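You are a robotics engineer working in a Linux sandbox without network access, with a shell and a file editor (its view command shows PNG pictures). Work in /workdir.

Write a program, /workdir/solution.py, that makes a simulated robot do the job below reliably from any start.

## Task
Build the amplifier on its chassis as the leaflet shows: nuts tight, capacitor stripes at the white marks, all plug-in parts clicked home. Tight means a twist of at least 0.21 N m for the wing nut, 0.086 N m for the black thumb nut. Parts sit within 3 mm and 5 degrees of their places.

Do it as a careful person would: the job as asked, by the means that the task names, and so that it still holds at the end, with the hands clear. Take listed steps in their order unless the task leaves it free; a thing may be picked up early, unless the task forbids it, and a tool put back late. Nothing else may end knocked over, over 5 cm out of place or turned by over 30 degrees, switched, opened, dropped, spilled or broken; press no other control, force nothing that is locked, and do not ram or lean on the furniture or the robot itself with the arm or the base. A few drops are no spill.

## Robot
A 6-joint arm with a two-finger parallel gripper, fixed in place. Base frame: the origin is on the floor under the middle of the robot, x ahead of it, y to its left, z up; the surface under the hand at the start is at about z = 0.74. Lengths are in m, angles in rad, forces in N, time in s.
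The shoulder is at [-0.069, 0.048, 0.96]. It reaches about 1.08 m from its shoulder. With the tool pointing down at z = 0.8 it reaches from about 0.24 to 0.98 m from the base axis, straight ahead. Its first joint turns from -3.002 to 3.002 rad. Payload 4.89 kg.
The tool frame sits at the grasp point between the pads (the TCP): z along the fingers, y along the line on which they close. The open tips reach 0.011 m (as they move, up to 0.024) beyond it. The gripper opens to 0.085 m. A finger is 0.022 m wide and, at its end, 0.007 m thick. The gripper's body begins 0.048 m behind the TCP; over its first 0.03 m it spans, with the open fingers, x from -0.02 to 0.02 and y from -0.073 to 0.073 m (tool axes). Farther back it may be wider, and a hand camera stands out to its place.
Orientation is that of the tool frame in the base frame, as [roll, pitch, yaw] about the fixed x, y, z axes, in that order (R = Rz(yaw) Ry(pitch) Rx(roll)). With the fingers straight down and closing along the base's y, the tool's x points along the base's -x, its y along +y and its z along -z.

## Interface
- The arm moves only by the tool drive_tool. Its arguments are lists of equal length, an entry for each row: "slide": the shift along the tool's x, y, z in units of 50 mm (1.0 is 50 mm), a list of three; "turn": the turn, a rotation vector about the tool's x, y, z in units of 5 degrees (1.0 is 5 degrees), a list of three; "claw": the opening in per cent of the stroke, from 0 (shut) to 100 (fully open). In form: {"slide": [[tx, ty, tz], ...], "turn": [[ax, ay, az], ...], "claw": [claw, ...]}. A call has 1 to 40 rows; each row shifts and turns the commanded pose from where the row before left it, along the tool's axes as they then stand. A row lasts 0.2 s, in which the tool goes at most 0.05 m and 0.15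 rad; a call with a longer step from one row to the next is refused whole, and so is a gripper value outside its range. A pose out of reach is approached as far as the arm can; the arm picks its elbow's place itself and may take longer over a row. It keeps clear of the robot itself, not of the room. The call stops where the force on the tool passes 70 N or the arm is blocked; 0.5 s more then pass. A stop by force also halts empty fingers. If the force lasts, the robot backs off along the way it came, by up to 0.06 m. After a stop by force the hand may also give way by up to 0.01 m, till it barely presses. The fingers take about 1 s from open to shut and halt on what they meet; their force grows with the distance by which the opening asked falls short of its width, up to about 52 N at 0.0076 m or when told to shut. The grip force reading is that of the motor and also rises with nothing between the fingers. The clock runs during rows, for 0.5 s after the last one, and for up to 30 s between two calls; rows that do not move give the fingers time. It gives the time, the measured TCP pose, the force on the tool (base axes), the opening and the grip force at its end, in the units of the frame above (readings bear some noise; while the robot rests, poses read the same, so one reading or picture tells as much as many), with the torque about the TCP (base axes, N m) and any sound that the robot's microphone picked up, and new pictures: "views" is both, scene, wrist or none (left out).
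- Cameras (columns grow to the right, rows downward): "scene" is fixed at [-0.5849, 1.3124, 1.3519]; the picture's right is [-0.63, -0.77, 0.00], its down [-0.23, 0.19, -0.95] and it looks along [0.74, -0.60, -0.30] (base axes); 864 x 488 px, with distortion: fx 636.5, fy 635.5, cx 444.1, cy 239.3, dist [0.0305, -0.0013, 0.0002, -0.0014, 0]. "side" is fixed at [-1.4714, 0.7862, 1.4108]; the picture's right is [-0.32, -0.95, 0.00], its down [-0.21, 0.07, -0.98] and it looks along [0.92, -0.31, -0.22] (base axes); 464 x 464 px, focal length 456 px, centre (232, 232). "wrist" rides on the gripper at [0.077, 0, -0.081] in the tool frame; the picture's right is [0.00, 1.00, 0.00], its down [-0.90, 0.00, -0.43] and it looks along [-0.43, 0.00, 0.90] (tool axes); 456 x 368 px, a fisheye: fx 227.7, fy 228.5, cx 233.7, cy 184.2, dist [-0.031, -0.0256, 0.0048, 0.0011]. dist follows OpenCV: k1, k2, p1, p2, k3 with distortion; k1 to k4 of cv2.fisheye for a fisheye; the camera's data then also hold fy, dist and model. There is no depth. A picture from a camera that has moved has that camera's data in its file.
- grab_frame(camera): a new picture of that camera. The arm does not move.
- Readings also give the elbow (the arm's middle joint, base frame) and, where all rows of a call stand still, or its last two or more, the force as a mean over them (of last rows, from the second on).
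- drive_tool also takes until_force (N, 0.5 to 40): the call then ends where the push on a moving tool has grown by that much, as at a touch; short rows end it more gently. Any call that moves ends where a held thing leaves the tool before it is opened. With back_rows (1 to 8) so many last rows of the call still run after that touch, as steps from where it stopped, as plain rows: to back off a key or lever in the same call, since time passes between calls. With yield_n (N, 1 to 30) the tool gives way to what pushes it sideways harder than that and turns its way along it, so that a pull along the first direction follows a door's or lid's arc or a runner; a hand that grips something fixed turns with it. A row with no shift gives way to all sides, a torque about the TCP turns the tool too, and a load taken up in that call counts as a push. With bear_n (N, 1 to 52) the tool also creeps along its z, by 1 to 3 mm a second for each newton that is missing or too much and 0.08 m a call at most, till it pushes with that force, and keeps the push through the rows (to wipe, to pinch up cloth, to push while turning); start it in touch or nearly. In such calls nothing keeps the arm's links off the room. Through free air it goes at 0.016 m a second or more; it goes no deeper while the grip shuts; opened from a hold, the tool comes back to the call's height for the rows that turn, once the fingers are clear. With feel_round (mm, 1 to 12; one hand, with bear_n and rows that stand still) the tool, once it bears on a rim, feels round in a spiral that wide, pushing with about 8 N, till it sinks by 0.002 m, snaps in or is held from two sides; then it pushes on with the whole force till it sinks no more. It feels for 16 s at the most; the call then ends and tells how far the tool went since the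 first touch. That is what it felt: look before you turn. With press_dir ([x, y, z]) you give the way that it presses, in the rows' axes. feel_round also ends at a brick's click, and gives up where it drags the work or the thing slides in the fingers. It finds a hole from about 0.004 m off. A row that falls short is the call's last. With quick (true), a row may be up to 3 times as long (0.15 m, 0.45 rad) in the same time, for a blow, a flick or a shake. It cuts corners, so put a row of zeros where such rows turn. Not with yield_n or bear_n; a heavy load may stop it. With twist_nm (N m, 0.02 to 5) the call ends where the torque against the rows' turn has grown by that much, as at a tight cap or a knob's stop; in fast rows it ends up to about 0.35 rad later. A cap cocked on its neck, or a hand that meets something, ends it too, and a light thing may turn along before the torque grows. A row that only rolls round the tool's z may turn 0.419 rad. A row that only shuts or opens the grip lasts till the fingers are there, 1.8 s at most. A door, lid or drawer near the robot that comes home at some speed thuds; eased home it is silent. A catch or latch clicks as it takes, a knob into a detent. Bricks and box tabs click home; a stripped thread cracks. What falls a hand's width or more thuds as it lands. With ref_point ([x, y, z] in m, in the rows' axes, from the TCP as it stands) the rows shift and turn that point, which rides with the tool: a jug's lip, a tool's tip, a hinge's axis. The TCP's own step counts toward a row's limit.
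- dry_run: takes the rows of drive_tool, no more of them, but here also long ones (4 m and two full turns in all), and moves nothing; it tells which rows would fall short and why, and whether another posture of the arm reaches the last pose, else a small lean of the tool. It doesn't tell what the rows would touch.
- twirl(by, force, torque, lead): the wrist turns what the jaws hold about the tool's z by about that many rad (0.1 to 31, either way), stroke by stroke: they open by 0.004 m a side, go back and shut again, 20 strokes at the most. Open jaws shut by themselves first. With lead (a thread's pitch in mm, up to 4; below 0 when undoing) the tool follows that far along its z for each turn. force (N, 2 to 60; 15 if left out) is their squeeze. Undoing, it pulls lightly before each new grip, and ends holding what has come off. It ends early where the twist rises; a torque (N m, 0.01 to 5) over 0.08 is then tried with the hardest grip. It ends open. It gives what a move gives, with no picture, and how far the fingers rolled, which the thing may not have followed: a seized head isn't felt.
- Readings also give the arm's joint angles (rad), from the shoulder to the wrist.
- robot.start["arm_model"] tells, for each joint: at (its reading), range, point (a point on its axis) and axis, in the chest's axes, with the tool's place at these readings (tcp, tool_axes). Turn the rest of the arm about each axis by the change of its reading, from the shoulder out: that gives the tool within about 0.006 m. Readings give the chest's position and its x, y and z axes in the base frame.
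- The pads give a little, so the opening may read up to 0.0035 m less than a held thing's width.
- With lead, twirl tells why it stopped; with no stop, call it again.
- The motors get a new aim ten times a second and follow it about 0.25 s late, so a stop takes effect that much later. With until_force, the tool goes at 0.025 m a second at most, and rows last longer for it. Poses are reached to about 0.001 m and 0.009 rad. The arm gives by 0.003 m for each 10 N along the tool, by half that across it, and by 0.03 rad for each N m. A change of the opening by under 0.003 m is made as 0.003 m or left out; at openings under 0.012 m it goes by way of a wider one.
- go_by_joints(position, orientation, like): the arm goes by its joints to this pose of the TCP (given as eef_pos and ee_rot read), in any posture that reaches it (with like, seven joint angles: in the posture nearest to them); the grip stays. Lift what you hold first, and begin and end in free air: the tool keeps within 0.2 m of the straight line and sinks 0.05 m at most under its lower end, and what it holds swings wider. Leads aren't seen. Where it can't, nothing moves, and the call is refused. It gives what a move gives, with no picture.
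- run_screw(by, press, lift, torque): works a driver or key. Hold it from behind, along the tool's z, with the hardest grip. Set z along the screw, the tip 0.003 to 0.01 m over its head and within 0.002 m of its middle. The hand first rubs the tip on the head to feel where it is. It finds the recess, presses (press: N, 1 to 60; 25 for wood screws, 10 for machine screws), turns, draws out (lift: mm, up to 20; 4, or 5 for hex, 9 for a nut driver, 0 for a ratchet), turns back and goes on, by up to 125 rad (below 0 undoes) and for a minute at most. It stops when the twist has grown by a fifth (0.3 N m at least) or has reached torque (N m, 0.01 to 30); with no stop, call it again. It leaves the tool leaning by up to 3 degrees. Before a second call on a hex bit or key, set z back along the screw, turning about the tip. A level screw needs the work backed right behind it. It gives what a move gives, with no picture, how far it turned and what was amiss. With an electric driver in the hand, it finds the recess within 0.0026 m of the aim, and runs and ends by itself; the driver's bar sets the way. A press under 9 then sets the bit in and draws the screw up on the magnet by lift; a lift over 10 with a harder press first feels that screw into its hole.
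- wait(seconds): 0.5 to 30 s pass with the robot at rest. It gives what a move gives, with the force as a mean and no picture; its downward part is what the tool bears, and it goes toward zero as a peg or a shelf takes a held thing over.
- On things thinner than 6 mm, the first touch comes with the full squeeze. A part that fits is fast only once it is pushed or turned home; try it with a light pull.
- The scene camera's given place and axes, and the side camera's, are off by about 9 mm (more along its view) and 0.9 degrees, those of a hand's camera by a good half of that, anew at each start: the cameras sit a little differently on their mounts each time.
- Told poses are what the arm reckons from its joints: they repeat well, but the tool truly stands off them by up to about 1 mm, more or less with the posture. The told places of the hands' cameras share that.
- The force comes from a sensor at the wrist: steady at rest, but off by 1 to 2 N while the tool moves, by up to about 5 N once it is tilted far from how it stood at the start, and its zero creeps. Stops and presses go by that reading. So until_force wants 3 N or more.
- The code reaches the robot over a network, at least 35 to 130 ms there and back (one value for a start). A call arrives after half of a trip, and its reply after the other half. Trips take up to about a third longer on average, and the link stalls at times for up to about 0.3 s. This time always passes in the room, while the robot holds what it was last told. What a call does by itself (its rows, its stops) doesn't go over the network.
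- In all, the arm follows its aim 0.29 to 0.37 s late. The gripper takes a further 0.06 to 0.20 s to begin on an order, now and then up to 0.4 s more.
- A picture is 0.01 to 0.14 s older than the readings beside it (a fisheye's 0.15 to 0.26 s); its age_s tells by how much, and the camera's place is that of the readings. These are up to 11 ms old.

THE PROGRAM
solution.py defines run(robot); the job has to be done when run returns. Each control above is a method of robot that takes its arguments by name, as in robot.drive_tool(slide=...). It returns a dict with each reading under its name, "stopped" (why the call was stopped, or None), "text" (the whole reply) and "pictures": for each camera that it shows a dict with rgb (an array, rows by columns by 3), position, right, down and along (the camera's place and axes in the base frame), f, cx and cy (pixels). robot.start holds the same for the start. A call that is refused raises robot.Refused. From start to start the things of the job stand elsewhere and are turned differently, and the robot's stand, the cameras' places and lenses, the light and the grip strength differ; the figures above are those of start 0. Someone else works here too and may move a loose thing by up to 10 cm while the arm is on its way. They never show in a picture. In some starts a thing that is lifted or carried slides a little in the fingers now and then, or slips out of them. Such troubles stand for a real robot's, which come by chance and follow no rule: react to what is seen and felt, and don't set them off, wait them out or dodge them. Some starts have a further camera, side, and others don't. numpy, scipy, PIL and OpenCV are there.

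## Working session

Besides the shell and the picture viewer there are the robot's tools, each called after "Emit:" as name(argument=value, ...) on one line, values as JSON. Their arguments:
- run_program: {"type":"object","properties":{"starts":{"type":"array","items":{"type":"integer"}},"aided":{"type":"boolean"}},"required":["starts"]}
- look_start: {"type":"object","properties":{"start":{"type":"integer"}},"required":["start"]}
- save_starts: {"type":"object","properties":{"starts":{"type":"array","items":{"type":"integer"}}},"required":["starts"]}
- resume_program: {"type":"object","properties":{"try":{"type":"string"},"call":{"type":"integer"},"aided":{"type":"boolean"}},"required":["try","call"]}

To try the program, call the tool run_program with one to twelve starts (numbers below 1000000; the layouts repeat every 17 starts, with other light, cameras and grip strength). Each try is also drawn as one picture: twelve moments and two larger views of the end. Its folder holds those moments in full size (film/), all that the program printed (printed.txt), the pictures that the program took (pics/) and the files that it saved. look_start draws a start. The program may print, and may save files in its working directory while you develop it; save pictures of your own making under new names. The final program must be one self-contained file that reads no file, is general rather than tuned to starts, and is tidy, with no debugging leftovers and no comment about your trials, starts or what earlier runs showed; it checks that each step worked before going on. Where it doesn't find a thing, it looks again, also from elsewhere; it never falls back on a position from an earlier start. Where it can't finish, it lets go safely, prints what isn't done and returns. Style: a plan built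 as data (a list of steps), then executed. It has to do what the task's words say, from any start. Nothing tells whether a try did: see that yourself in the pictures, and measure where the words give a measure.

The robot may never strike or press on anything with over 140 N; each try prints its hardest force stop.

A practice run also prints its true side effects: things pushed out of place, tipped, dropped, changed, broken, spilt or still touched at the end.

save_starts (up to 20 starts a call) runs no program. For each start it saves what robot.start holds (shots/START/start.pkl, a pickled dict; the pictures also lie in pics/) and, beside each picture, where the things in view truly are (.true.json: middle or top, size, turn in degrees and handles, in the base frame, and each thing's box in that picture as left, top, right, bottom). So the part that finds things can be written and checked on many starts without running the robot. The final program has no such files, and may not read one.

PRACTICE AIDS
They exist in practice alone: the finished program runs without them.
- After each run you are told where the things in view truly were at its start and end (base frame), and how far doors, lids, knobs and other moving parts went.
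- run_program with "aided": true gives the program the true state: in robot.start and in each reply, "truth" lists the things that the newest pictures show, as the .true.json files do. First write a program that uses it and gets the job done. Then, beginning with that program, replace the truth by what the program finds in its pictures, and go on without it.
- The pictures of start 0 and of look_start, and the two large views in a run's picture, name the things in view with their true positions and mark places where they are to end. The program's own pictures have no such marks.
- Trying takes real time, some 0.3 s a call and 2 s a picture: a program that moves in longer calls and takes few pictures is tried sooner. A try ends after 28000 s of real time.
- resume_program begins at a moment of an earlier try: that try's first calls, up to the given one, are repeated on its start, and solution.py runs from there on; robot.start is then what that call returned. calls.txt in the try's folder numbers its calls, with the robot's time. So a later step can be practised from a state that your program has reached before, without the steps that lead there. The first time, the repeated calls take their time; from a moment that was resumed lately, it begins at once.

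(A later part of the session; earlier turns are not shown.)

Emit:
run_program(starts=[153,155,156,157,158,159,160,161,162,164,166,168], aided=false)

```text
start 153: the program ran to its end; ended at 3189 s after 1555 calls; force stops 0; side effects: none; picture: runs/078_start153/film.png
truly, at the start (base frame, m): rubber pad middle [0.188, 0.711, 0.762], turned -45.0 degrees; ring transformer middle [0.245, 0.638, 0.755], turned -162.0 degrees; clamp disc middle [0.249, 0.772, 0.762], turned -45.0 degrees; green main board middle [0.842, 0.391, 0.753], turned -62.0 degrees; wing nut middle [0.322, 0.713, 0.746], turned 117.0 degrees; black thumb nut middle [0.174, 0.502, 0.748], turned 6.0 degrees; black thumb nut middle [0.165, 0.828, 0.748], turned 57.0 degrees; yellow fuse cover middle [0.662, 0.101, 0.749], turned 117.0 degrees; blue relay middle [0.267, 0.927, 0.746], turned -96.0 degrees; striped capacitor middle [0.643, 0.248, 0.752], turned 25.0 degrees; striped capacitor middle [0.765, 0.268, 0.752], turned -144.0 degrees; red amplifier card middle [0.336, 0.428, 0.747], turned 20.0 degrees; red amplifier card middle [0.557, 0.215, 0.747], turned -19.0 degrees; blue control board middle [0.298, 0.273, 0.755], turned -132.0 degrees; grey ribbed knob middle [0.838, 0.158, 0.748], turned 65.0 degrees; grey ribbed knob middle [0.508, 0.158, 0.748], turned -86.0 degrees
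truly, at the end (base frame, m): rubber pad middle [0.368, 0.607, 0.75], turned -31.0 degrees; ring transformer middle [0.368, 0.607, 0.767], turned -178.0 degrees; clamp disc middle [0.369, 0.607, 0.784], turned -60.0 degrees; green main board middle [0.485, 0.489, 0.773], turned -45.0 degrees; wing nut middle [0.368, 0.606, 0.794], turned -101.0 degrees; black thumb nut middle [0.46, 0.601, 0.772], turned -8.0 degrees; black thumb nut middle [0.51, 0.379, 0.772], turned 3.0 degrees; yellow fuse cover middle [0.417, 0.515, 0.772], turned 45.0 degrees; blue relay middle [0.458, 0.556, 0.776], turned -45.0 degrees; striped capacitor middle [0.446, 0.472, 0.782], turned -43.0 degrees; striped capacitor middle [0.503, 0.528, 0.782], turned -43.0 degrees; red amplifier card middle [0.557, 0.46, 0.784], turned -45.0 degrees; red amplifier card middle [0.53, 0.487, 0.785], turned -45.0 degrees; blue control board middle [0.494, 0.433, 0.778], turned -45.0 degrees; grey ribbed knob middle [0.497, 0.429, 0.792], turned 39.0 degrees; grey ribbed knob middle [0.48, 0.447, 0.792], turned -86.0 degrees
Done: rubber pad on the bolt.
Done: ring transformer on the pad.
Done: clamp disc on the transformer.
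Done: wing nut.
Done: main board on the studs.
Done: back thumb nut.
Done: front thumb nut.
Done: back fuse.
Done: front fuse.
Done: relay.
Done: fuse cover.
Done: back capacitor.
Done: front capacitor.
Done: left amplifier card.
Done: right amplifier card.
Done: control board.
Done: left grey knob.
Done: middle grey knob.
Done: orange knob.
The amplifier is built.

start 155: the program ran to its end; ended at 2880 s after 1534 calls; force stops 0; side effects: none; picture: runs/078_start155/film.png
truly, at the start (base frame, m): rubber pad middle [0.339, 0.521, 0.762], turned -24.0 degrees; ring transformer middle [0.306, 0.374, 0.755], turned -64.0 degrees; clamp disc middle [0.374, 0.599, 0.762], turned -24.0 degrees; green main board middle [0.936, 0.368, 0.753], turned 166.0 degrees; wing nut middle [0.462, 0.641, 0.746], turned 99.0 degrees; black thumb nut middle [0.249, 0.459, 0.748], turned -46.0 degrees; black thumb nut middle [0.243, 0.522, 0.748], turned 9.0 degrees; yellow fuse cover middle [0.88, 0.181, 0.749], turned 69.0 degrees; blue relay middle [0.288, 0.671, 0.746], turned -2.0 degrees; striped capacitor middle [0.569, -0.028, 0.752], turned 135.0 degrees; striped capacitor middle [0.805, 0.243, 0.76], turned -116.0 degrees; red amplifier card middle [0.407, 0.275, 0.747], turned 64.0 degrees; red amplifier card middle [0.788, 0.089, 0.747], turned 126.0 degrees; blue control board middle [0.725, 0.23, 0.755], turned -69.0 degrees; grey ribbed knob middle [0.854, 0.113, 0.748], turned -167.0 degrees; grey ribbed knob middle [0.919, 0.055, 0.748], turned 167.0 degrees
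truly, at the end (base frame, m): rubber pad middle [0.44, 0.465, 0.75], turned -71.0 degrees; ring transformer middle [0.439, 0.464, 0.767], turned -64.0 degrees; clamp disc middle [0.439, 0.465, 0.784], turned -25.0 degrees; green main board middle [0.556, 0.348, 0.773], turned -45.0 degrees; wing nut middle [0.439, 0.464, 0.794], turned 102.0 degrees; black thumb nut middle [0.531, 0.459, 0.772], turned 49.0 degrees; black thumb nut middle [0.581, 0.237, 0.772], turned 115.0 degrees; yellow fuse cover middle [0.489, 0.373, 0.772], turned 45.0 degrees; blue relay middle [0.529, 0.415, 0.776], turned -45.0 degrees; striped capacitor middle [0.518, 0.33, 0.782], turned -45.0 degrees; striped capacitor middle [0.574, 0.387, 0.782], turned -45.0 degrees; red amplifier card middle [0.628, 0.319, 0.785], turned -45.0 degrees; red amplifier card middle [0.601, 0.346, 0.784], turned -45.0 degrees; blue control board middle [0.565, 0.292, 0.778], turned -45.0 degrees; grey ribbed knob middle [0.551, 0.306, 0.792], turned -161.0 degrees; grey ribbed knob middle [0.569, 0.288, 0.792], turned 144.0 degrees
Done: rubber pad on the bolt.
Done: ring transformer on the pad.
Done: clamp disc on the transformer.
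Done: wing nut.
Done: main board on the studs.
Done: back thumb nut.
Setback: the thumb nut stopped 1.7 mm over its seat.
Done: front thumb nut.
Done: back fuse.
Done: front fuse.
Setback: the arm stopped: stopped in row 5: the held thing left the tool; the commanded pose is now the measured one.
Done: relay.
Done: fuse cover.
Done: back capacitor.
Done: front capacitor.
Setback: the amplifier card does not click home.
Done: left amplifier card.
Done: right amplifier card.
Done: control board.
Done: left grey knob.
Done: middle grey knob.
Done: orange knob.
The amplifier is built.

start 156: the program ran to its end; ended at 2839 s after 1389 calls; force stops 0; side effects: none; picture: runs/078_start156/film.png
truly, at the start (base frame, m): rubber pad middle [0.489, 0.307, 0.762], turned -111.0 degrees; ring transformer middle [0.647, 0.182, 0.755], turned -93.0 degrees; clamp disc middle [0.57, 0.276, 0.762], turned -111.0 degrees; green main board middle [0.736, -0.478, 0.753], turned 89.0 degrees; wing nut middle [0.484, 0.179, 0.746], turned 107.0 degrees; black thumb nut middle [0.315, 0.367, 0.748], turned -108.0 degrees; black thumb nut middle [0.392, 0.389, 0.748], turned 93.0 degrees; white ceramic fuse middle [0.346, -0.523, 0.753], turned -51.0 degrees; white ceramic fuse middle [0.371, -0.503, 0.753], turned -51.0 degrees; yellow fuse cover middle [0.616, -0.277, 0.749], turned 13.0 degrees; blue relay middle [0.356, 0.182, 0.746], turned 15.0 degrees; striped capacitor middle [0.424, -0.391, 0.752], turned 122.0 degrees; striped capacitor middle [0.717, -0.24, 0.752], turned 43.0 degrees; red amplifier card middle [0.4, -0.124, 0.747], turned -25.0 degrees; red amplifier card middle [0.384, -0.205, 0.747], turned -110.0 degrees; blue control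 board middle [0.565, -0.468, 0.755], turned -77.0 degrees
truly, at the end (base frame, m): rubber pad middle [0.538, 0.068, 0.75], turned -172.0 degrees; ring transformer middle [0.537, 0.069, 0.767], turned -93.0 degrees; clamp disc middle [0.538, 0.069, 0.784], turned -142.0 degrees; green main board middle [0.538, -0.097, 0.773], turned -90.0 degrees; wing nut middle [0.538, 0.069, 0.794], turned 52.0 degrees; black thumb nut middle [0.599, 0.0, 0.772], turned 115.0 degrees; black thumb nut middle [0.477, -0.192, 0.772], turned -30.0 degrees; yellow fuse cover middle [0.508, -0.03, 0.772], turned 0.0 degrees; blue relay middle [0.566, -0.031, 0.776], turned 90.0 degrees; striped capacitor middle [0.578, -0.082, 0.782], turned -90.0 degrees; striped capacitor middle [0.498, -0.081, 0.782], turned -90.0 degrees; red amplifier card middle [0.568, -0.13, 0.784], turned -90.0 degrees; red amplifier card middle [0.568, -0.168, 0.785], turned -91.0 degrees; blue control board middle [0.504, -0.142, 0.778], turned -90.0 degrees; grey ribbed knob middle [0.504, -0.147, 0.792], turned 22.0 degrees; grey ribbed knob middle [0.504, -0.122, 0.792], turned 157.0 degrees
Done: rubber pad on the bolt.
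Done: ring transformer on the pad.
Done: clamp disc on the transformer.
Done: wing nut.
Done: main board on the studs.
Done: back thumb nut.
Done: front thumb nut.
Done: back fuse.
Done: front fuse.
Done: relay.
Done: fuse cover.
Done: back capacitor.
Done: front capacitor.
Done: left amplifier card.
Done: right amplifier card.
Done: control board.
Done: left grey knob.
Done: middle grey knob.
Done: orange knob.
The amplifier is built.

start 157: the program ran to its end; ended at 3791 s after 1349 calls; force stops 0; side effects: none; picture: runs/078_start157/film.png
truly, at the start (base frame, m): rubber pad middle [0.274, 0.678, 0.762], turned -25.0 degrees; ring transformer middle [0.203, 0.608, 0.755], turned 113.0 degrees; clamp disc middle [0.31, 0.756, 0.762], turned -25.0 degrees; green main board middle [0.956, 0.499, 0.753], turned 10.0 degrees; wing nut middle [0.284, 0.834, 0.746], turned 4.0 degrees; black thumb nut middle [0.096, 0.652, 0.748], turned -140.0 degrees; black thumb nut middle [0.144, 0.723, 0.748], turned 135.0 degrees; yellow fuse cover middle [0.888, 0.202, 0.749], turned -19.0 degrees; blue relay middle [0.32, 0.623, 0.746], turned -147.0 degrees; striped capacitor middle [0.816, 0.33, 0.76], turned 8.0 degrees; striped capacitor middle [0.767, 0.293, 0.76], turned -80.0 degrees; red amplifier card middle [0.384, 0.494, 0.747], turned 174.0 degrees; red amplifier card middle [0.701, 0.317, 0.75], turned 42.0 degrees; blue control board middle [0.741, 0.391, 0.755], turned -35.0 degrees; grey ribbed knob middle [0.551, 0.252, 0.748], turned -53.0 degrees; disc rest middle [0.292, 0.717, 0.75], turned -25.0 degrees
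truly, at the end (base frame, m): rubber pad middle [0.44, 0.606, 0.75], turned 78.0 degrees; ring transformer middle [0.44, 0.607, 0.767], turned 98.0 degrees; clamp disc middle [0.439, 0.606, 0.784], turned 36.0 degrees; green main board middle [0.956, 0.499, 0.753], turned 10.0 degrees; wing nut middle [0.236, 0.576, 0.748], turned 57.0 degrees; black thumb nut middle [0.096, 0.652, 0.748], turned -140.0 degrees; black thumb nut middle [0.144, 0.723, 0.748], turned 135.0 degrees; yellow fuse cover middle [0.888, 0.202, 0.749], turned -19.0 degrees; blue relay middle [0.32, 0.623, 0.746], turned -147.0 degrees; striped capacitor middle [0.816, 0.33, 0.76], turned 8.0 degrees; striped capacitor middle [0.767, 0.293, 0.76], turned -80.0 degrees; red amplifier card middle [0.384, 0.494, 0.747], turned 174.0 degrees; red amplifier card middle [0.701, 0.317, 0.75], turned 42.0 degrees; blue control board middle [0.741, 0.391, 0.755], turned -35.0 degrees; grey ribbed knob middle [0.431, 0.219, 0.748], turned 91.0 degrees; grey ribbed knob middle [0.551, 0.252, 0.748], turned -53.0 degrees
Done: rubber pad on the bolt.
Done: ring transformer on the pad.
Done: clamp disc on the transformer.
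Setback: no wing nut is to be seen with room to grip it.
Setback: no wing nut is to be seen with room to grip it.
Setback: no wing nut is to be seen with room to grip it.
Setback: no wing nut is to be seen with room to grip it.
Setback: no wing nut is to be seen with room to grip it.
Setback: no wing nut is to be seen with room to grip it.
Setback: no wing nut is to be seen with room to grip it.
Setback: no wing nut is to be seen with room to grip it.
Setback: no wing nut is to be seen with room to grip it.
Setback: no wing nut is to be seen with room to grip it.
Not done: wing nut, main board on the studs, back thumb nut, front thumb nut, back fuse, front fuse, relay, fuse cover, back capacitor, front capacitor, left amplifier card, right amplifier card, control board, left grey knob, middle grey knob, orange knob.

start 158: the program ran to its end; ended at 2640 s after 1401 calls; force stops 0; side effects: none; picture: runs/078_start158/film.png
truly, at the start (base frame, m): rubber pad middle [0.268, 0.56, 0.762], turned -41.0 degrees; ring transformer middle [0.177, 0.472, 0.755], turned -150.0 degrees; clamp disc middle [0.325, 0.625, 0.762], turned -41.0 degrees; green main board middle [0.901, 0.312, 0.753], turned 123.0 degrees; wing nut middle [0.545, 0.545, 0.746], turned 64.0 degrees; black thumb nut middle [0.09, 0.598, 0.748], turned -25.0 degrees; black thumb nut middle [0.211, 0.421, 0.748], turned -135.0 degrees; yellow fuse cover middle [0.721, -0.078, 0.749], turned 110.0 degrees; blue relay middle [0.42, 0.632, 0.746], turned 101.0 degrees; striped capacitor middle [0.709, 0.118, 0.752], turned 43.0 degrees; striped capacitor middle [0.838, 0.134, 0.752], turned -49.0 degrees; red amplifier card middle [0.84, -0.038, 0.747], turned -73.0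 degrees; red amplifier card middle [0.728, 0.034, 0.747], turned 87.0 degrees; blue control board middle [0.445, 0.186, 0.755], turned -40.0 degrees; grey ribbed knob middle [0.561, 0.115, 0.748], turned 44.0 degrees; grey ribbed knob middle [0.468, 0.096, 0.748], turned -168.0 degrees
truly, at the end (base frame, m): rubber pad middle [0.438, 0.463, 0.75], turned -105.0 degrees; ring transformer middle [0.438, 0.464, 0.767], turned -165.0 degrees; clamp disc middle [0.438, 0.465, 0.784], turned -60.0 degrees; green main board middle [0.555, 0.347, 0.773], turned -45.0 degrees; wing nut middle [0.438, 0.464, 0.794], turned -103.0 degrees; black thumb nut middle [0.58, 0.237, 0.772], turned -75.0 degrees; black thumb nut middle [0.53, 0.459, 0.772], turned 150.0 degrees; yellow fuse cover middle [0.487, 0.372, 0.772], turned 45.0 degrees; blue relay middle [0.528, 0.414, 0.776], turned -45.0 degrees; striped capacitor middle [0.573, 0.386, 0.783], turned -44.0 degrees; striped capacitor middle [0.516, 0.329, 0.782], turned -44.0 degrees; red amplifier card middle [0.627, 0.318, 0.784], turned -45.0 degrees; red amplifier card middle [0.6, 0.345, 0.784], turned -45.0 degrees; blue control board middle [0.564, 0.291, 0.778], turned -45.0 degrees; grey ribbed knob middle [0.567, 0.287, 0.792], turned 29.0 degrees; grey ribbed knob middle [0.55, 0.305, 0.792], turned -160.0 degrees
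Done: rubber pad on the bolt.
Done: ring transformer on the pad.
Done: clamp disc on the transformer.
Done: wing nut.
Done: main board on the studs.
Done: back thumb nut.
Done: front thumb nut.
Done: back fuse.
Done: front fuse.
Done: relay.
Done: fuse cover.
Done: back capacitor.
Done: front capacitor.
Done: left amplifier card.
Done: right amplifier card.
Done: control board.
Done: left grey knob.
Done: middle grey knob.
Done: orange knob.
The amplifier is built.

start 159: the program ran to its end; ended at 2813 s after 1460 calls; force stops 0; side effects: none; picture: runs/078_start159/film.png
truly, at the start (base frame, m): rubber pad middle [0.283, 0.55, 0.762], turned -43.0 degrees; ring transformer middle [0.347, 0.223, 0.755], turned -62.0 degrees; clamp disc middle [0.342, 0.613, 0.762], turned -43.0 degrees; green main board middle [0.953, 0.202, 0.753], turned 36.0 degrees; wing nut middle [0.438, 0.542, 0.746], turned 54.0 degrees; black thumb nut middle [0.275, 0.432, 0.748], turned 148.0 degrees; black thumb nut middle [0.26, 0.63, 0.748], turned -56.0 degrees; yellow fuse cover middle [1.049, 0.034, 0.749], turned 12.0 degrees; blue relay middle [0.294, 0.365, 0.746], turned 59.0 degrees; striped capacitor middle [0.733, -0.091, 0.752], turned -112.0 degrees; striped capacitor middle [0.74, 0.06, 0.752], turned 67.0 degrees; red amplifier card middle [0.651, 0.027, 0.747], turned 54.0 degrees; red amplifier card middle [0.83, 0.062, 0.747], turned 73.0 degrees; blue control board middle [0.722, 0.202, 0.755], turned 128.0 degrees; grey ribbed knob middle [0.522, 0.102, 0.748], turned 146.0 degrees; grey ribbed knob middle [0.865, 0.482, 0.748], turned -132.0 degrees
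truly, at the end (base frame, m): rubber pad middle [0.475, 0.43, 0.75], turned -108.0 degrees; ring transformer middle [0.474, 0.43, 0.767], turned -32.0 degrees; clamp disc middle [0.474, 0.43, 0.784], turned -75.0 degrees; green main board middle [0.591, 0.313, 0.773], turned -45.0 degrees; wing nut middle [0.474, 0.43, 0.794], turned -82.0 degrees; black thumb nut middle [0.566, 0.424, 0.772], turned -129.0 degrees; black thumb nut middle [0.616, 0.202, 0.772], turned 147.0 degrees; yellow fuse cover middle [0.523, 0.339, 0.772], turned -45.0 degrees; blue relay middle [0.564, 0.38, 0.776], turned -45.0 degrees; striped capacitor middle [0.553, 0.296, 0.782], turned -46.0 degrees; striped capacitor middle [0.609, 0.352, 0.782], turned -47.0 degrees; red amplifier card middle [0.636, 0.311, 0.784], turned -45.0 degrees; red amplifier card middle [0.663, 0.284, 0.784], turned -45.0 degrees; blue control board middle [0.6, 0.257, 0.778], turned -45.0 degrees; grey ribbed knob middle [0.586, 0.271, 0.792], turned 146.0 degrees; grey ribbed knob middle [0.604, 0.253, 0.792], turned 120.0 degrees
Done: rubber pad on the bolt.
Done: ring transformer on the pad.
Done: clamp disc on the transformer.
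Done: wing nut.
Done: main board on the studs.
Done: back thumb nut.
Done: front thumb nut.
Done: back fuse.
Done: front fuse.
Done: relay.
Done: fuse cover.
Done: back capacitor.
Done: front capacitor.
Done: left amplifier card.
Done: right amplifier card.
Done: control board.
Done: left grey knob.
Done: middle grey knob.
Done: orange knob.
The amplifier is built.

start 160: the program ran to its end; ended at 2945 s after 1502 calls; force stops 0; side effects: none; picture: runs/078_start160/film.png
truly, at the start (base frame, m): rubber pad middle [0.198, 0.728, 0.762], turned -49.0 degrees; ring transformer middle [0.23, 0.638, 0.755], turned 131.0 degrees; clamp disc middle [0.263, 0.784, 0.762], turned -49.0 degrees; green main board middle [0.832, 0.457, 0.753], turned -106.0 degrees; wing nut middle [0.372, 0.769, 0.746], turned -34.0 degrees; black thumb nut middle [0.126, 0.504, 0.748], turned -163.0 degrees; black thumb nut middle [0.101, 0.739, 0.748], turned 63.0 degrees; yellow fuse cover middle [0.894, 0.154, 0.749], turned 165.0 degrees; blue relay middle [0.319, 0.728, 0.746], turned -157.0 degrees; striped capacitor middle [0.746, 0.212, 0.752], turned 111.0 degrees; striped capacitor middle [0.69, 0.296, 0.752], turned 28.0 degrees; red amplifier card middle [0.444, 0.344, 0.747], turned -153.0 degrees; red amplifier card middle [0.378, 0.393, 0.747], turned -62.0 degrees; blue control board middle [0.497, 0.167, 0.755], turned -170.0 degrees; grey ribbed knob middle [0.399, 0.252, 0.748], turned 157.0 degrees; grey ribbed knob middle [0.64, 0.415, 0.748], turned -166.0 degrees
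truly, at the end (base frame, m): rubber pad middle [0.367, 0.605, 0.75], turned -35.0 degrees; ring transformer middle [0.367, 0.606, 0.767], turned 117.0 degrees; clamp disc middle [0.367, 0.606, 0.784], turned -66.0 degrees; green main board middle [0.485, 0.489, 0.773], turned -45.0 degrees; wing nut middle [0.367, 0.606, 0.794], turned -83.0 degrees; black thumb nut middle [0.459, 0.6, 0.772], turned 170.0 degrees; black thumb nut middle [0.509, 0.378, 0.772], turned -51.0 degrees; yellow fuse cover middle [0.417, 0.514, 0.772], turned 45.0 degrees; blue relay middle [0.458, 0.556, 0.776], turned -45.0 degrees; striped capacitor middle [0.446, 0.471, 0.782], turned -45.0 degrees; striped capacitor middle [0.502, 0.528, 0.782], turned -45.0 degrees; red amplifier card middle [0.53, 0.487, 0.784], turned -45.0 degrees; red amplifier card middle [0.557, 0.46, 0.784], turned -45.0 degrees; blue control board middle [0.494, 0.433, 0.778], turned -45.0 degrees; grey ribbed knob middle [0.479, 0.447, 0.792], turned 143.0 degrees; grey ribbed knob middle [0.497, 0.429, 0.792], turned 148.0 degrees
Done: rubber pad on the bolt.
Done: ring transformer on the pad.
Done: clamp disc on the transformer.
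Done: wing nut.
Done: main board on the studs.
Done: back thumb nut.
Setback: the arm stopped: stopped in row 4: the held thing left the tool; the commanded pose is now the measured one.
Setback: the thumb nut stopped 1.1 mm over its seat.
Done: front thumb nut.
Done: back fuse.
Done: front fuse.
Done: relay.
Done: fuse cover.
Done: back capacitor.
Done: front capacitor.
Done: left amplifier card.
Done: right amplifier card.
Done: control board.
Done: left grey knob.
Done: middle grey knob.
Done: orange knob.
The amplifier is built.

start 161: the program ran to its end; ended at 2756 s after 1223 calls; force stops 0; side effects: none; picture: runs/078_start161/film.png
truly, at the start (base frame, m): rubber pad middle [0.313, 0.695, 0.762], turned -38.0 degrees; ring transformer middle [0.1, 0.587, 0.755], turned -149.0 degrees; clamp disc middle [0.366, 0.763, 0.762], turned -38.0 degrees; green main board middle [0.908, 0.396, 0.753], turned 29.0 degrees; wing nut middle [0.448, 0.712, 0.746], turned -170.0 degrees; black thumb nut middle [0.29, 0.569, 0.748], turned -86.0 degrees; black thumb nut middle [0.179, 0.646, 0.748], turned 42.0 degrees; white ceramic fuse middle [0.605, 0.132, 0.753], turned -76.0 degrees; yellow fuse cover middle [0.796, 0.129, 0.749], turned -62.0 degrees; blue relay middle [0.137, 0.706, 0.746], turned -141.0 degrees; striped capacitor middle [0.705, 0.199, 0.752], turned -68.0 degrees; striped capacitor middle [0.781, 0.286, 0.752], turned -112.0 degrees; red amplifier card middle [0.467, 0.348, 0.747], turned 28.0 degrees; red amplifier card middle [0.681, 0.24, 0.753], turned -30.0 degrees; blue control board middle [0.719, 0.443, 0.755], turned -46.0 degrees; grey ribbed knob middle [0.498, 0.214, 0.748], turned -112.0 degrees
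truly, at the end (base frame, m): rubber pad middle [0.403, 0.571, 0.75], turned -10.0 degrees; ring transformer middle [0.403, 0.571, 0.767], turned -178.0 degrees; clamp disc middle [0.366, 0.763, 0.762], turned -39.0 degrees; green main board middle [0.908, 0.396, 0.753], turned 29.0 degrees; wing nut middle [0.448, 0.712, 0.746], turned -170.0 degrees; black thumb nut middle [0.29, 0.569, 0.748], turned -86.0 degrees; black thumb nut middle [0.179, 0.646, 0.748], turned 42.0 degrees; yellow fuse cover middle [0.796, 0.129, 0.749], turned -62.0 degrees; blue relay middle [0.137, 0.706, 0.746], turned -141.0 degrees; striped capacitor middle [0.705, 0.199, 0.752], turned -68.0 degrees; striped capacitor middle [0.781, 0.286, 0.752], turned -112.0 degrees; red amplifier card middle [0.467, 0.348, 0.747], turned 28.0 degrees; red amplifier card middle [0.681, 0.24, 0.753], turned -30.0 degrees; blue control board middle [0.719, 0.443, 0.755], turned -46.0 degrees; grey ribbed knob middle [0.498, 0.214, 0.748], turned -112.0 degrees; grey ribbed knob middle [0.432, 0.179, 0.748], turned 0.0 degrees
Done: rubber pad on the bolt.
Done: ring transformer on the pad.
Setback: the arm stopped: stopped in row 4: the held thing left the tool; the commanded pose is now the measured one.
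Setback: no clamp disc is to be seen with room to grip it.
Setback: no clamp disc is to be seen with room to grip it.
Setback: no clamp disc is to be seen with room to grip it.
Setback: no clamp disc is to be seen with room to grip it.
Setback: no clamp disc is to be seen with room to grip it.
Setback: no clamp disc is to be seen with room to grip it.
Setback: no clamp disc is to be seen with room to grip it.
Setback: no clamp disc is to be seen with room to grip it.
Setback: no clamp disc is to be seen with room to grip it.
Not done: clamp disc on the transformer, wing nut, main board on the studs, back thumb nut, front thumb nut, back fuse, front fuse, relay, fuse cover, back capacitor, front capacitor, left amplifier card, right amplifier card, control board, left grey knob, middle grey knob, orange knob.

start 162: the program ran to its end; ended at 3118 s after 1611 calls; force stops 0; side effects: none; picture: runs/078_start162/film.png
truly, at the start (base frame, m): rubber pad middle [0.267, 0.622, 0.762], turned -41.0 degrees; ring transformer middle [0.368, 0.606, 0.755], turned -39.0 degrees; clamp disc middle [0.323, 0.688, 0.762], turned -41.0 degrees; green main board middle [0.858, 0.402, 0.753], turned 60.0 degrees; wing nut middle [0.424, 0.708, 0.746], turned 61.0 degrees; black thumb nut middle [0.167, 0.438, 0.748], turned -31.0 degrees; black thumb nut middle [0.235, 0.739, 0.748], turned -93.0 degrees; yellow fuse cover middle [0.475, 0.105, 0.749], turned 75.0 degrees; blue relay middle [0.127, 0.511, 0.746], turned -4.0 degrees; striped capacitor middle [0.768, 0.085, 0.752], turned 55.0 degrees; striped capacitor middle [0.754, 0.267, 0.752], turned -124.0 degrees; red amplifier card middle [0.963, 0.263, 0.747], turned -57.0 degrees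; red amplifier card middle [0.528, 0.206, 0.747], turned 63.0 degrees; blue control board middle [0.437, 0.26, 0.755], turned -161.0 degrees; grey ribbed knob middle [0.725, 0.127, 0.748], turned -52.0 degrees; grey ribbed knob middle [0.819, -0.004, 0.748], turned 176.0 degrees
truly, at the end (base frame, m): rubber pad middle [0.439, 0.536, 0.75], turned -104.0 degrees; ring transformer middle [0.439, 0.536, 0.767], turned -35.0 degrees; clamp disc middle [0.439, 0.536, 0.784], turned -57.0 degrees; green main board middle [0.555, 0.419, 0.773], turned -45.0 degrees; wing nut middle [0.439, 0.536, 0.794], turned -98.0 degrees; black thumb nut middle [0.531, 0.53, 0.772], turned 10.0 degrees; black thumb nut middle [0.58, 0.308, 0.772], turned 163.0 degrees; yellow fuse cover middle [0.487, 0.445, 0.772], turned 45.0 degrees; blue relay middle [0.528, 0.486, 0.776], turned -45.0 degrees; striped capacitor middle [0.516, 0.401, 0.782], turned -46.0 degrees; striped capacitor middle [0.573, 0.458, 0.782], turned -45.0 degrees; red amplifier card middle [0.6, 0.417, 0.784], turned -45.0 degrees; red amplifier card middle [0.627, 0.39, 0.784], turned -45.0 degrees; blue control board middle [0.564, 0.363, 0.778], turned -45.0 degrees; grey ribbed knob middle [0.549, 0.377, 0.792], turned -53.0 degrees; grey ribbed knob middle [0.567, 0.359, 0.792], turned -131.0 degrees
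Done: rubber pad on the bolt.
Setback: the arm stopped: stopped in row 4: the held thing left the tool; the commanded pose is now the measured one.
Done: ring transformer on the pad.
Done: clamp disc on the transformer.
Done: wing nut.
Done: main board on the studs.
Done: back thumb nut.
Done: front thumb nut.
Done: back fuse.
Done: front fuse.
Done: relay.
Done: fuse cover.
Done: back capacitor.
Done: front capacitor.
Done: left amplifier card.
Setback: the arm stopped: stopped in row 9: the held thing left the tool; the commanded pose is now the measured one.
Done: right amplifier card.
Done: control board.
Done: left grey knob.
Done: middle grey knob.
Done: orange knob.
The amplifier is built.

start 164: the program ran to its end; ended at 3139 s after 1585 calls; force stops 0; side effects: none; picture: runs/078_start164/film.png
truly, at the start (base frame, m): rubber pad middle [0.23, 0.688, 0.762], turned -33.0 degrees; ring transformer middle [0.35, 0.393, 0.755], turned -19.0 degrees; clamp disc middle [0.277, 0.76, 0.762], turned -33.0 degrees; green main board middle [0.885, 0.45, 0.753], turned 165.0 degrees; wing nut middle [0.299, 0.626, 0.748], turned -40.0 degrees; black thumb nut middle [0.106, 0.68, 0.748], turned 133.0 degrees; black thumb nut middle [0.199, 0.796, 0.748], turned -76.0 degrees; yellow fuse cover middle [0.768, 0.024, 0.749], turned -132.0 degrees; blue relay middle [0.228, 0.584, 0.746], turned 36.0 degrees; striped capacitor middle [0.673, 0.021, 0.752], turned -141.0 degrees; striped capacitor middle [0.752, 0.264, 0.752], turned 137.0 degrees; red amplifier card middle [0.865, 0.136, 0.747], turned -42.0 degrees; red amplifier card middle [0.806, 0.259, 0.747], turned 0.0 degrees; blue control board middle [0.437, 0.18, 0.755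], turned 98.0 degrees; grey ribbed knob middle [0.911, 0.245, 0.748], turned -138.0 degrees; grey ribbed knob middle [0.629, 0.046, 0.748], turned 157.0 degrees
truly, at the end (base frame, m): rubber pad middle [0.404, 0.57, 0.75], turned -6.0 degrees; ring transformer middle [0.404, 0.57, 0.767], turned -19.0 degrees; clamp disc middle [0.404, 0.57, 0.784], turned -49.0 degrees; green main board middle [0.521, 0.454, 0.773], turned -45.0 degrees; wing nut middle [0.404, 0.57, 0.794], turned -96.0 degrees; black thumb nut middle [0.545, 0.343, 0.772], turned -123.0 degrees; black thumb nut middle [0.496, 0.565, 0.772], turned 142.0 degrees; yellow fuse cover middle [0.453, 0.479, 0.772], turned -135.0 degrees; blue relay middle [0.494, 0.52, 0.776], turned -44.0 degrees; striped capacitor middle [0.482, 0.436, 0.782], turned -46.0 degrees; striped capacitor middle [0.538, 0.493, 0.782], turned -46.0 degrees; red amplifier card middle [0.593, 0.424, 0.784], turned -45.0 degrees; red amplifier card middle [0.566, 0.451, 0.784], turned -45.0 degrees; blue control board middle [0.529, 0.397, 0.778], turned -45.0 degrees; grey ribbed knob middle [0.515, 0.411, 0.792], turned -138.0 degrees; grey ribbed knob middle [0.533, 0.394, 0.792], turned 157.0 degrees
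Done: rubber pad on the bolt.
Done: ring transformer on the pad.
Done: clamp disc on the transformer.
Done: wing nut.
Done: main board on the studs.
Done: back thumb nut.
Done: front thumb nut.
Done: back fuse.
Done: front fuse.
Done: relay.
Done: fuse cover.
Done: back capacitor.
Done: front capacitor.
Done: left amplifier card.
Setback: the arm stopped: stopped in row 9: the held thing left the tool; the commanded pose is now the measured one.
Done: right amplifier card.
Done: control board.
Done: left grey knob.
Done: middle grey knob.
Done: orange knob.
The amplifier is built.

start 166: the program ran to its end; ended at 2604 s after 1393 calls; force stops 0; side effects: none; picture: runs/078_start166/film.png
truly, at the start (base frame, m): rubber pad middle [0.204, 0.677, 0.762], turned -48.0 degrees; ring transformer middle [0.37, 0.784, 0.755], turned -68.0 degrees; clamp disc middle [0.268, 0.735, 0.762], turned -48.0 degrees; green main board middle [0.925, 0.377, 0.753], turned -133.0 degrees; wing nut middle [0.31, 0.68, 0.746], turned 130.0 degrees; black thumb nut middle [0.136, 0.485, 0.748], turned -146.0 degrees; black thumb nut middle [0.122, 0.63, 0.75], turned -35.0 degrees; yellow fuse cover middle [0.727, 0.334, 0.749], turned -148.0 degrees; blue relay middle [0.184, 0.595, 0.746], turned 36.0 degrees; striped capacitor middle [0.614, 0.167, 0.752], turned -55.0 degrees; striped capacitor middle [0.552, 0.234, 0.752], turned 17.0 degrees; red amplifier card middle [0.817, 0.125, 0.747], turned -159.0 degrees; red amplifier card middle [0.73, 0.06, 0.747], turned -50.0 degrees; blue control board middle [0.43, 0.186, 0.755], turned -47.0 degrees; grey ribbed knob middle [0.673, 0.271, 0.748], turned -99.0 degrees; grey ribbed knob middle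 [0.701, 0.413, 0.748], turned 28.0 degrees
truly, at the end (base frame, m): rubber pad middle [0.368, 0.606, 0.75], turned -20.0 degrees; ring transformer middle [0.368, 0.606, 0.767], turned -83.0 degrees; clamp disc middle [0.368, 0.606, 0.784], turned -58.0 degrees; green main board middle [0.485, 0.489, 0.773], turned -45.0 degrees; wing nut middle [0.368, 0.606, 0.794], turned -81.0 degrees; black thumb nut middle [0.46, 0.6, 0.772], turned 163.0 degrees; black thumb nut middle [0.51, 0.378, 0.772], turned -142.0 degrees; yellow fuse cover middle [0.417, 0.515, 0.772], turned 135.0 degrees; blue relay middle [0.458, 0.556, 0.776], turned -45.0 degrees; striped capacitor middle [0.446, 0.472, 0.782], turned -44.0 degrees; striped capacitor middle [0.502, 0.528, 0.782], turned -45.0 degrees; red amplifier card middle [0.557, 0.46, 0.784], turned -45.0 degrees; red amplifier card middle [0.531, 0.486, 0.784], turned -45.0 degrees; blue control board middle [0.493, 0.433, 0.778], turned -45.0 degrees; grey ribbed knob middle [0.479, 0.447, 0.792], turned -113.0 degrees; grey ribbed knob middle [0.497, 0.429, 0.792], turned -17.0 degrees
Done: rubber pad on the bolt.
Done: ring transformer on the pad.
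Done: clamp disc on the transformer.
Done: wing nut.
Done: main board on the studs.
Done: back thumb nut.
Done: front thumb nut.
Done: back fuse.
Done: front fuse.
Done: relay.
Done: fuse cover.
Done: back capacitor.
Done: front capacitor.
Done: left amplifier card.
Done: right amplifier card.
Done: control board.
Done: left grey knob.
Done: middle grey knob.
Done: orange knob.
The amplifier is built.

start 168: the program ran to its end; ended at 2854 s after 1458 calls; force stops 0; side effects: none; picture: runs/078_start168/film.png
truly, at the start (base frame, m): rubber pad middle [0.185, 0.609, 0.762], turned -41.0 degrees; ring transformer middle [0.261, 0.787, 0.755], turned 78.0 degrees; clamp disc middle [0.242, 0.673, 0.762], turned -41.0 degrees; green main board middle [0.862, 0.278, 0.753], turned 36.0 degrees; wing nut middle [0.413, 0.607, 0.746], turned 8.0 degrees; black thumb nut middle [0.13, 0.555, 0.748], turned -15.0 degrees; black thumb nut middle [0.157, 0.713, 0.748], turned -172.0 degrees; yellow fuse cover middle [0.686, 0.186, 0.749], turned -51.0 degrees; blue relay middle [0.059, 0.477, 0.746], turned 30.0 degrees; striped capacitor middle [0.38, 0.13, 0.752], turned 136.0 degrees; striped capacitor middle [0.588, 0.054, 0.752], turned 65.0 degrees; red amplifier card middle [0.597, 0.44, 0.747], turned -85.0 degrees; red amplifier card middle [0.723, 0.386, 0.747], turned -145.0 degrees; blue control board middle [0.535, 0.482, 0.755], turned 144.0 degrees; grey ribbed knob middle [0.5, 0.12, 0.748], turned 61.0 degrees; grey ribbed knob middle [0.612, 0.317, 0.748], turned -100.0 degrees
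truly, at the end (base frame, m): rubber pad middle [0.332, 0.499, 0.75], turned -12.0 degrees; ring transformer middle [0.332, 0.499, 0.767], turned 62.0 degrees; clamp disc middle [0.332, 0.499, 0.784], turned -58.0 degrees; green main board middle [0.449, 0.383, 0.773], turned -45.0 degrees; wing nut middle [0.332, 0.499, 0.794], turned 93.0 degrees; black thumb nut middle [0.424, 0.494, 0.772], turned -11.0 degrees; black thumb nut middle [0.474, 0.272, 0.772], turned -65.0 degrees; yellow fuse cover middle [0.381, 0.408, 0.772], turned -135.0 degrees; blue relay middle [0.422, 0.449, 0.776], turned -45.0 degrees; striped capacitor middle [0.467, 0.422, 0.782], turned -45.0 degrees; striped capacitor middle [0.41, 0.365, 0.782], turned -46.0 degrees; red amplifier card middle [0.521, 0.353, 0.784], turned -45.0 degrees; red amplifier card middle [0.494, 0.38, 0.784], turned -45.0 degrees; blue control board middle [0.458, 0.326, 0.778], turned -45.0 degrees; grey ribbed knob middle [0.444, 0.34, 0.792], turned 63.0 degrees; grey ribbed knob middle [0.461, 0.323, 0.792], turned -128.0 degrees
Done: rubber pad on the bolt.
Done: ring transformer on the pad.
Done: clamp disc on the transformer.
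Done: wing nut.
Done: main board on the studs.
Done: back thumb nut.
Setback: the thumb nut does not lie as it did.
Done: front thumb nut.
Done: back fuse.
Done: front fuse.
Done: relay.
Done: fuse cover.
Done: back capacitor.
Done: front capacitor.
Done: left amplifier card.
Done: right amplifier card.
Done: control board.
Done: left grey knob.
Done: middle grey knob.
Done: orange knob.
The amplifier is built.
```

```bash
cd /workdir/dev && cmp ../solution.py ../keep/solution_v54.bak; python sheet.py 078_start161 160 420 1 .5 && cp ../pics/sheet.png ../pics/s161.png; python sheet.py 078_start157 195 420 1 .5 && cp ../pics/sheet.png ../pics/s157.png; sed -n 1,222p ../src/p60_world.py
```

```text
110
76
# ---------------------------------------------------------------- what is known to stand where

@dataclass(eq=False)
class Thing:
    """likeness: how well the search bore it out; merit: how well close views did, if there were any;
    handled: it has been in the hand, so its kind is certain; fell: it has fallen, so it may lie anyhow;
    shy: how much less deep than usual it has to be gripped."""
    kind: Kind
    pose: np.ndarray
    fitted: bool = False
    likeness: float = 1.0
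    merit: float = None
    handled: bool = False
    fell: bool = False
    shy: float = 0.0

    @property
    def doubted(self):
        return self.merit is not None and self.merit < self.kind.sure

    @property
    def middle(self):
        return self.kind.middle_at(self.pose)

    def outline(self):
        return cv2.convexHull(np.float32(carry(self.pose, self.kind.corners)[:, :2]))

    def covers(self, point, margin):
        return cv2.pointPolygonTest(self.outline(), (float(point[0]), float(point[1])), True) > -margin

    def overlaps(self, other):
        outlines = [np.float32(thing.outline() / MM) for thing in (self, other)]
        return cv2.intersectConvexConvex(*outlines)[0] > 0.1 * min(map(cv2.contourArea, outlines))


class World:
    """The things with a model, and the relief of all else.

    claims are the places in the relief that things account for; snags, the tool's poses in which a
    grip has just failed.
    """

    FAR = 0.03

    def __init__(self):
        self.things, self.claims, self.snags = [], [], []
        self.level = BENCH_HEIGHT
        self.relief = self.roofs = None

    def start_from(self, relief):
        self.things, self.claims = [], []
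        self.relief, self.level = relief, relief.frame[2, 3]

    def add(self, thing):
        self.things.append(thing)
        self.claim(thing)

    def claim(self, thing):
        self.claims.append((thing, thing.kind, thing.pose))
        self.update_relief()

    def disclaim(self, thing):
        self.claims = [claim for claim in self.claims if claim[0] is not thing]
        self.update_relief()

    def update_relief(self):
        self.relief.leave_out(claim[1:] for claim in self.claims)
        discs = [cv2.getStructuringElement(cv2.MORPH_ELLIPSE, (n, n)) for n in (3, 11, 21)]
        self.roofs = [cv2.dilate(self.relief.heights, disc) for disc in discs]

    def on_bench(self, point):
        return self.relief.at(self.relief.bench, point)

    def fitted(self, kind):
        return next(thing for thing in self.things if thing.fitted and thing.kind is kind)

    def move_assembly(self, member, pose):
        """Moves the chassis and all that is fitted to it so that one of them comes to a pose."""
        change = pose @ inverse(member.pose)
        for thing in self.things:
            if thing.fitted:
                thing.pose = change @ thing.pose

    def decks(self):
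        """The broad things on which a part may land, each with the height of its main face."""
        return [(thing, carry(thing.pose, thing.kind.solids[0].corners)[:, 2].max()) for thing in self.things
                if thing.kind.radius > 0.025 and thing.kind is not LEAFLET and not thing.doubted]

    def scene(self, point, without=(), within=0.08):
        """The models that may show near a point."""
        return [(thing.kind.solids, thing.pose) for thing in self.things if thing not in without
                and not thing.doubted and length(thing.middle - point) < thing.kind.radius + within]

    def rivals(self, thing):
        """The loose parts that are supposed to be where a thing on the bench is."""
        return [other for other in self.things if other is not thing and other.kind.grips
                and not other.fitted and not thing.fell and other.overlaps(thing)]

    def around(self, thing):
        return self.scene(thing.middle, [thing, *self.rivals(thing)])

    def snags_at(self, point):
        return [tool for tool in self.snags if length(place_of(tool) - point) < 0.03]

    def headroom(self, points, radii):
        """The room that is left between each of some balls and the bench with its relief."""
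        roof = 0 if self.relief is None else np.choose(
            np.digitize(radii, (0.008, 0.032)), [self.relief.at(r, points) for r in self.roofs])
        return points[..., 2] - radii - self.level - roof

    def room(self, points, radii, without=(), only=None):
        """The room, up to FAR, that is left round each of some balls."""
        flat, radii = points.reshape(-1, 3), np.broadcast_to(radii, points.shape[:-1]).ravel()
        room = np.full(len(flat), self.FAR)
        if only is None:
            room = np.minimum(room, self.headroom(flat, radii))
        centre = flat.mean(0)
        extent = (lengths(flat - centre) + radii).max() + self.FAR
        for thing in only or self.things:
            if thing in without or length(thing.middle - centre) > thing.kind.radius + extent:
                continue
            near = np.flatnonzero(lengths(flat - thing.middle) < thing.kind.radius + radii + self.FAR)
            local = carry(inverse(thing.pose), flat[near])
            for solid in thing.kind.solids:
                close = lengths(local - solid.middle) < solid.radius + radii[near] + room[near]
                if close.any():
                    some = near[close]
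                    room[some] = np.minimum(room[some], solid.distance(local[close]) - radii[some])
        return room.reshape(points.shape[:-1])

    def free_distance(self, without):
        """For each cell of the relief, how far the nearest thing or edge of the bench is."""
        free = np.uint8(self.relief.bench & (self.relief.heights == 0))
        for thing in self.things:
            if thing not in without:
                corners = self.relief.index(carry(thing.pose, thing.kind.corners))
                cv2.fillConvexPoly(free, cv2.convexHull(np.int32(np.rint(corners))), 0)
        return cv2.distanceTransform(free, cv2.DIST_L2, 5) * self.relief.PITCH


# ---------------------------------------------------------------- planning grips and ways

HOVER = 0.045
LEAN_LIMIT = 62 * DEG


@dataclass
class Move:
    """A way to take a thing to a goal. hold is the tool's pose in the thing's frame."""
    cost: float
    hold: np.ndarray
    width: float
    opening: float
    source: np.ndarray
    goal: np.ndarray


def lean_of(tool):
    return math.acos(np.clip(-tool[2, 2], -1, 1))


def righted(kind, pose, stance, share=1.0):
    """A pose turned to a stance the shortest way, or by a share of that way."""
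    up = max((same[:3, :3] @ stance[2, :3] for same in kind.same_as(pose)), key=lambda vector: vector[2])
    turned = turn(unit(np.cross(up, Z)) * share * math.acos(np.clip(up[2], -1, 1))) @ pose
    return kind.resting(turned, kind.middle_at(pose), kind.lowest(pose))


def grip_frames(kind, pose):
    """Each grip of a kind with each way to turn the finger tips, which stand at the grip's middle."""
    rolls = kind.cylinder and abs(pose[2, 2]) < 0.9
    for grip in kind.grips:
        level = heading(pose[2, :2]) + 90 * DEG * grip.axis[0] if rolls else 0
        spins = range(SPINS // kind.twins if kind.cylinder else 1)
        other, steps = X if grip.axis[2] else Z, range(1 if grip.axis[2] and kind.cylinder else 24)
        for spin, sign, step in itertools.product(spins, (1, -1), steps):
            frame = np.eye(4)
            frame[:3, :3] = np.array([np.cross(other, sign * grip.axis), sign * grip.axis, -other]).T
            spun = turn((level + spin * math.tau / SPINS) * Z)
            frame = spun @ shift(*grip.patch.mean(0)) @ frame @ turn(step * 15 * DEG * Y)
            yield grip, frame, carry(inverse(frame) @ spun, grip.patch)


def seatings(patch, least):
    """Where the tips may stand from a grip's middle, and how well the pads cover its faces there."""
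    deepest = min(patch[:, 2].max() / MM + 5, 34 + patch[:, 2].min() / MM)
    places = np.array([(x, 0, z) for x in (0, -2, 2, -4, 4, -6, 6, -8, 8)
                       for z in np.arange(deepest, patch[:, 2].min() / MM + 2.5, -1.0)]) * MM
    away = patch - places[:, None]
    cover = np.clip(np.minimum(0.011 - np.abs(away[..., 0]), -away[..., 2]) / 0.002, 0, 1).mean(1)
    worth = 1 - 0.75 * (1 - cover) / (1 - least) - 25 * np.abs(places[:, 0])
    return places[cover > least], worth[cover > least]


class Planner:
    def __init__(self, world, kinematics):
        self.world, self.kinematics = world, kinematics

    def body_balls(self, angles, extra=()):
        """Balls round the wrist, the forearm and the hand's body, and more in the tool's frame."""
        (elbow, end, root, centre), tool = self.kinematics.chain(angles)
        balls = np.vstack([HAND_BALLS, *extra])
        return np.vstack([np.c_[carry(tool, balls[:, :3]), balls[:, 3]], [*centre, 0.068], [*root, 0.068],
                          *[[*(end + (elbow - end) * k / 4), 0.066] for k in range(3)]])

    def body_room(self, postures, extra=(), without=()):
        balls = np.array([self.body_balls(angles, extra) for angles in postures])
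        return self.world.room(balls[..., :3], balls[..., 3], without).min(1)

    def view_posture(self, tool):
        """The joint angles for looking from a pose with open fingers; None where there is no room."""
        angles = self.kinematics.joints(tool, 0.1)
        if angles is None or angles[2] < 0.3 or abs(math.sin(angles[4])) < 0.35:
            return None
        return angles if self.body_room([angles], [finger_balls(STROKE)])[0] > 0.009 else None

    def posture_cost(self, tool, without=()):
        """How awkward it is for the arm to come down to this pose; None where it cannot."""
        angles = self.kinematics.joints(tool, 0.12)
        if angles is None or self.kinematics.joints(shift(0, 0, HOVER + 0.02) @ tool) is None:
            return None
        room = self.body_room([angles], without=without)[0]
```

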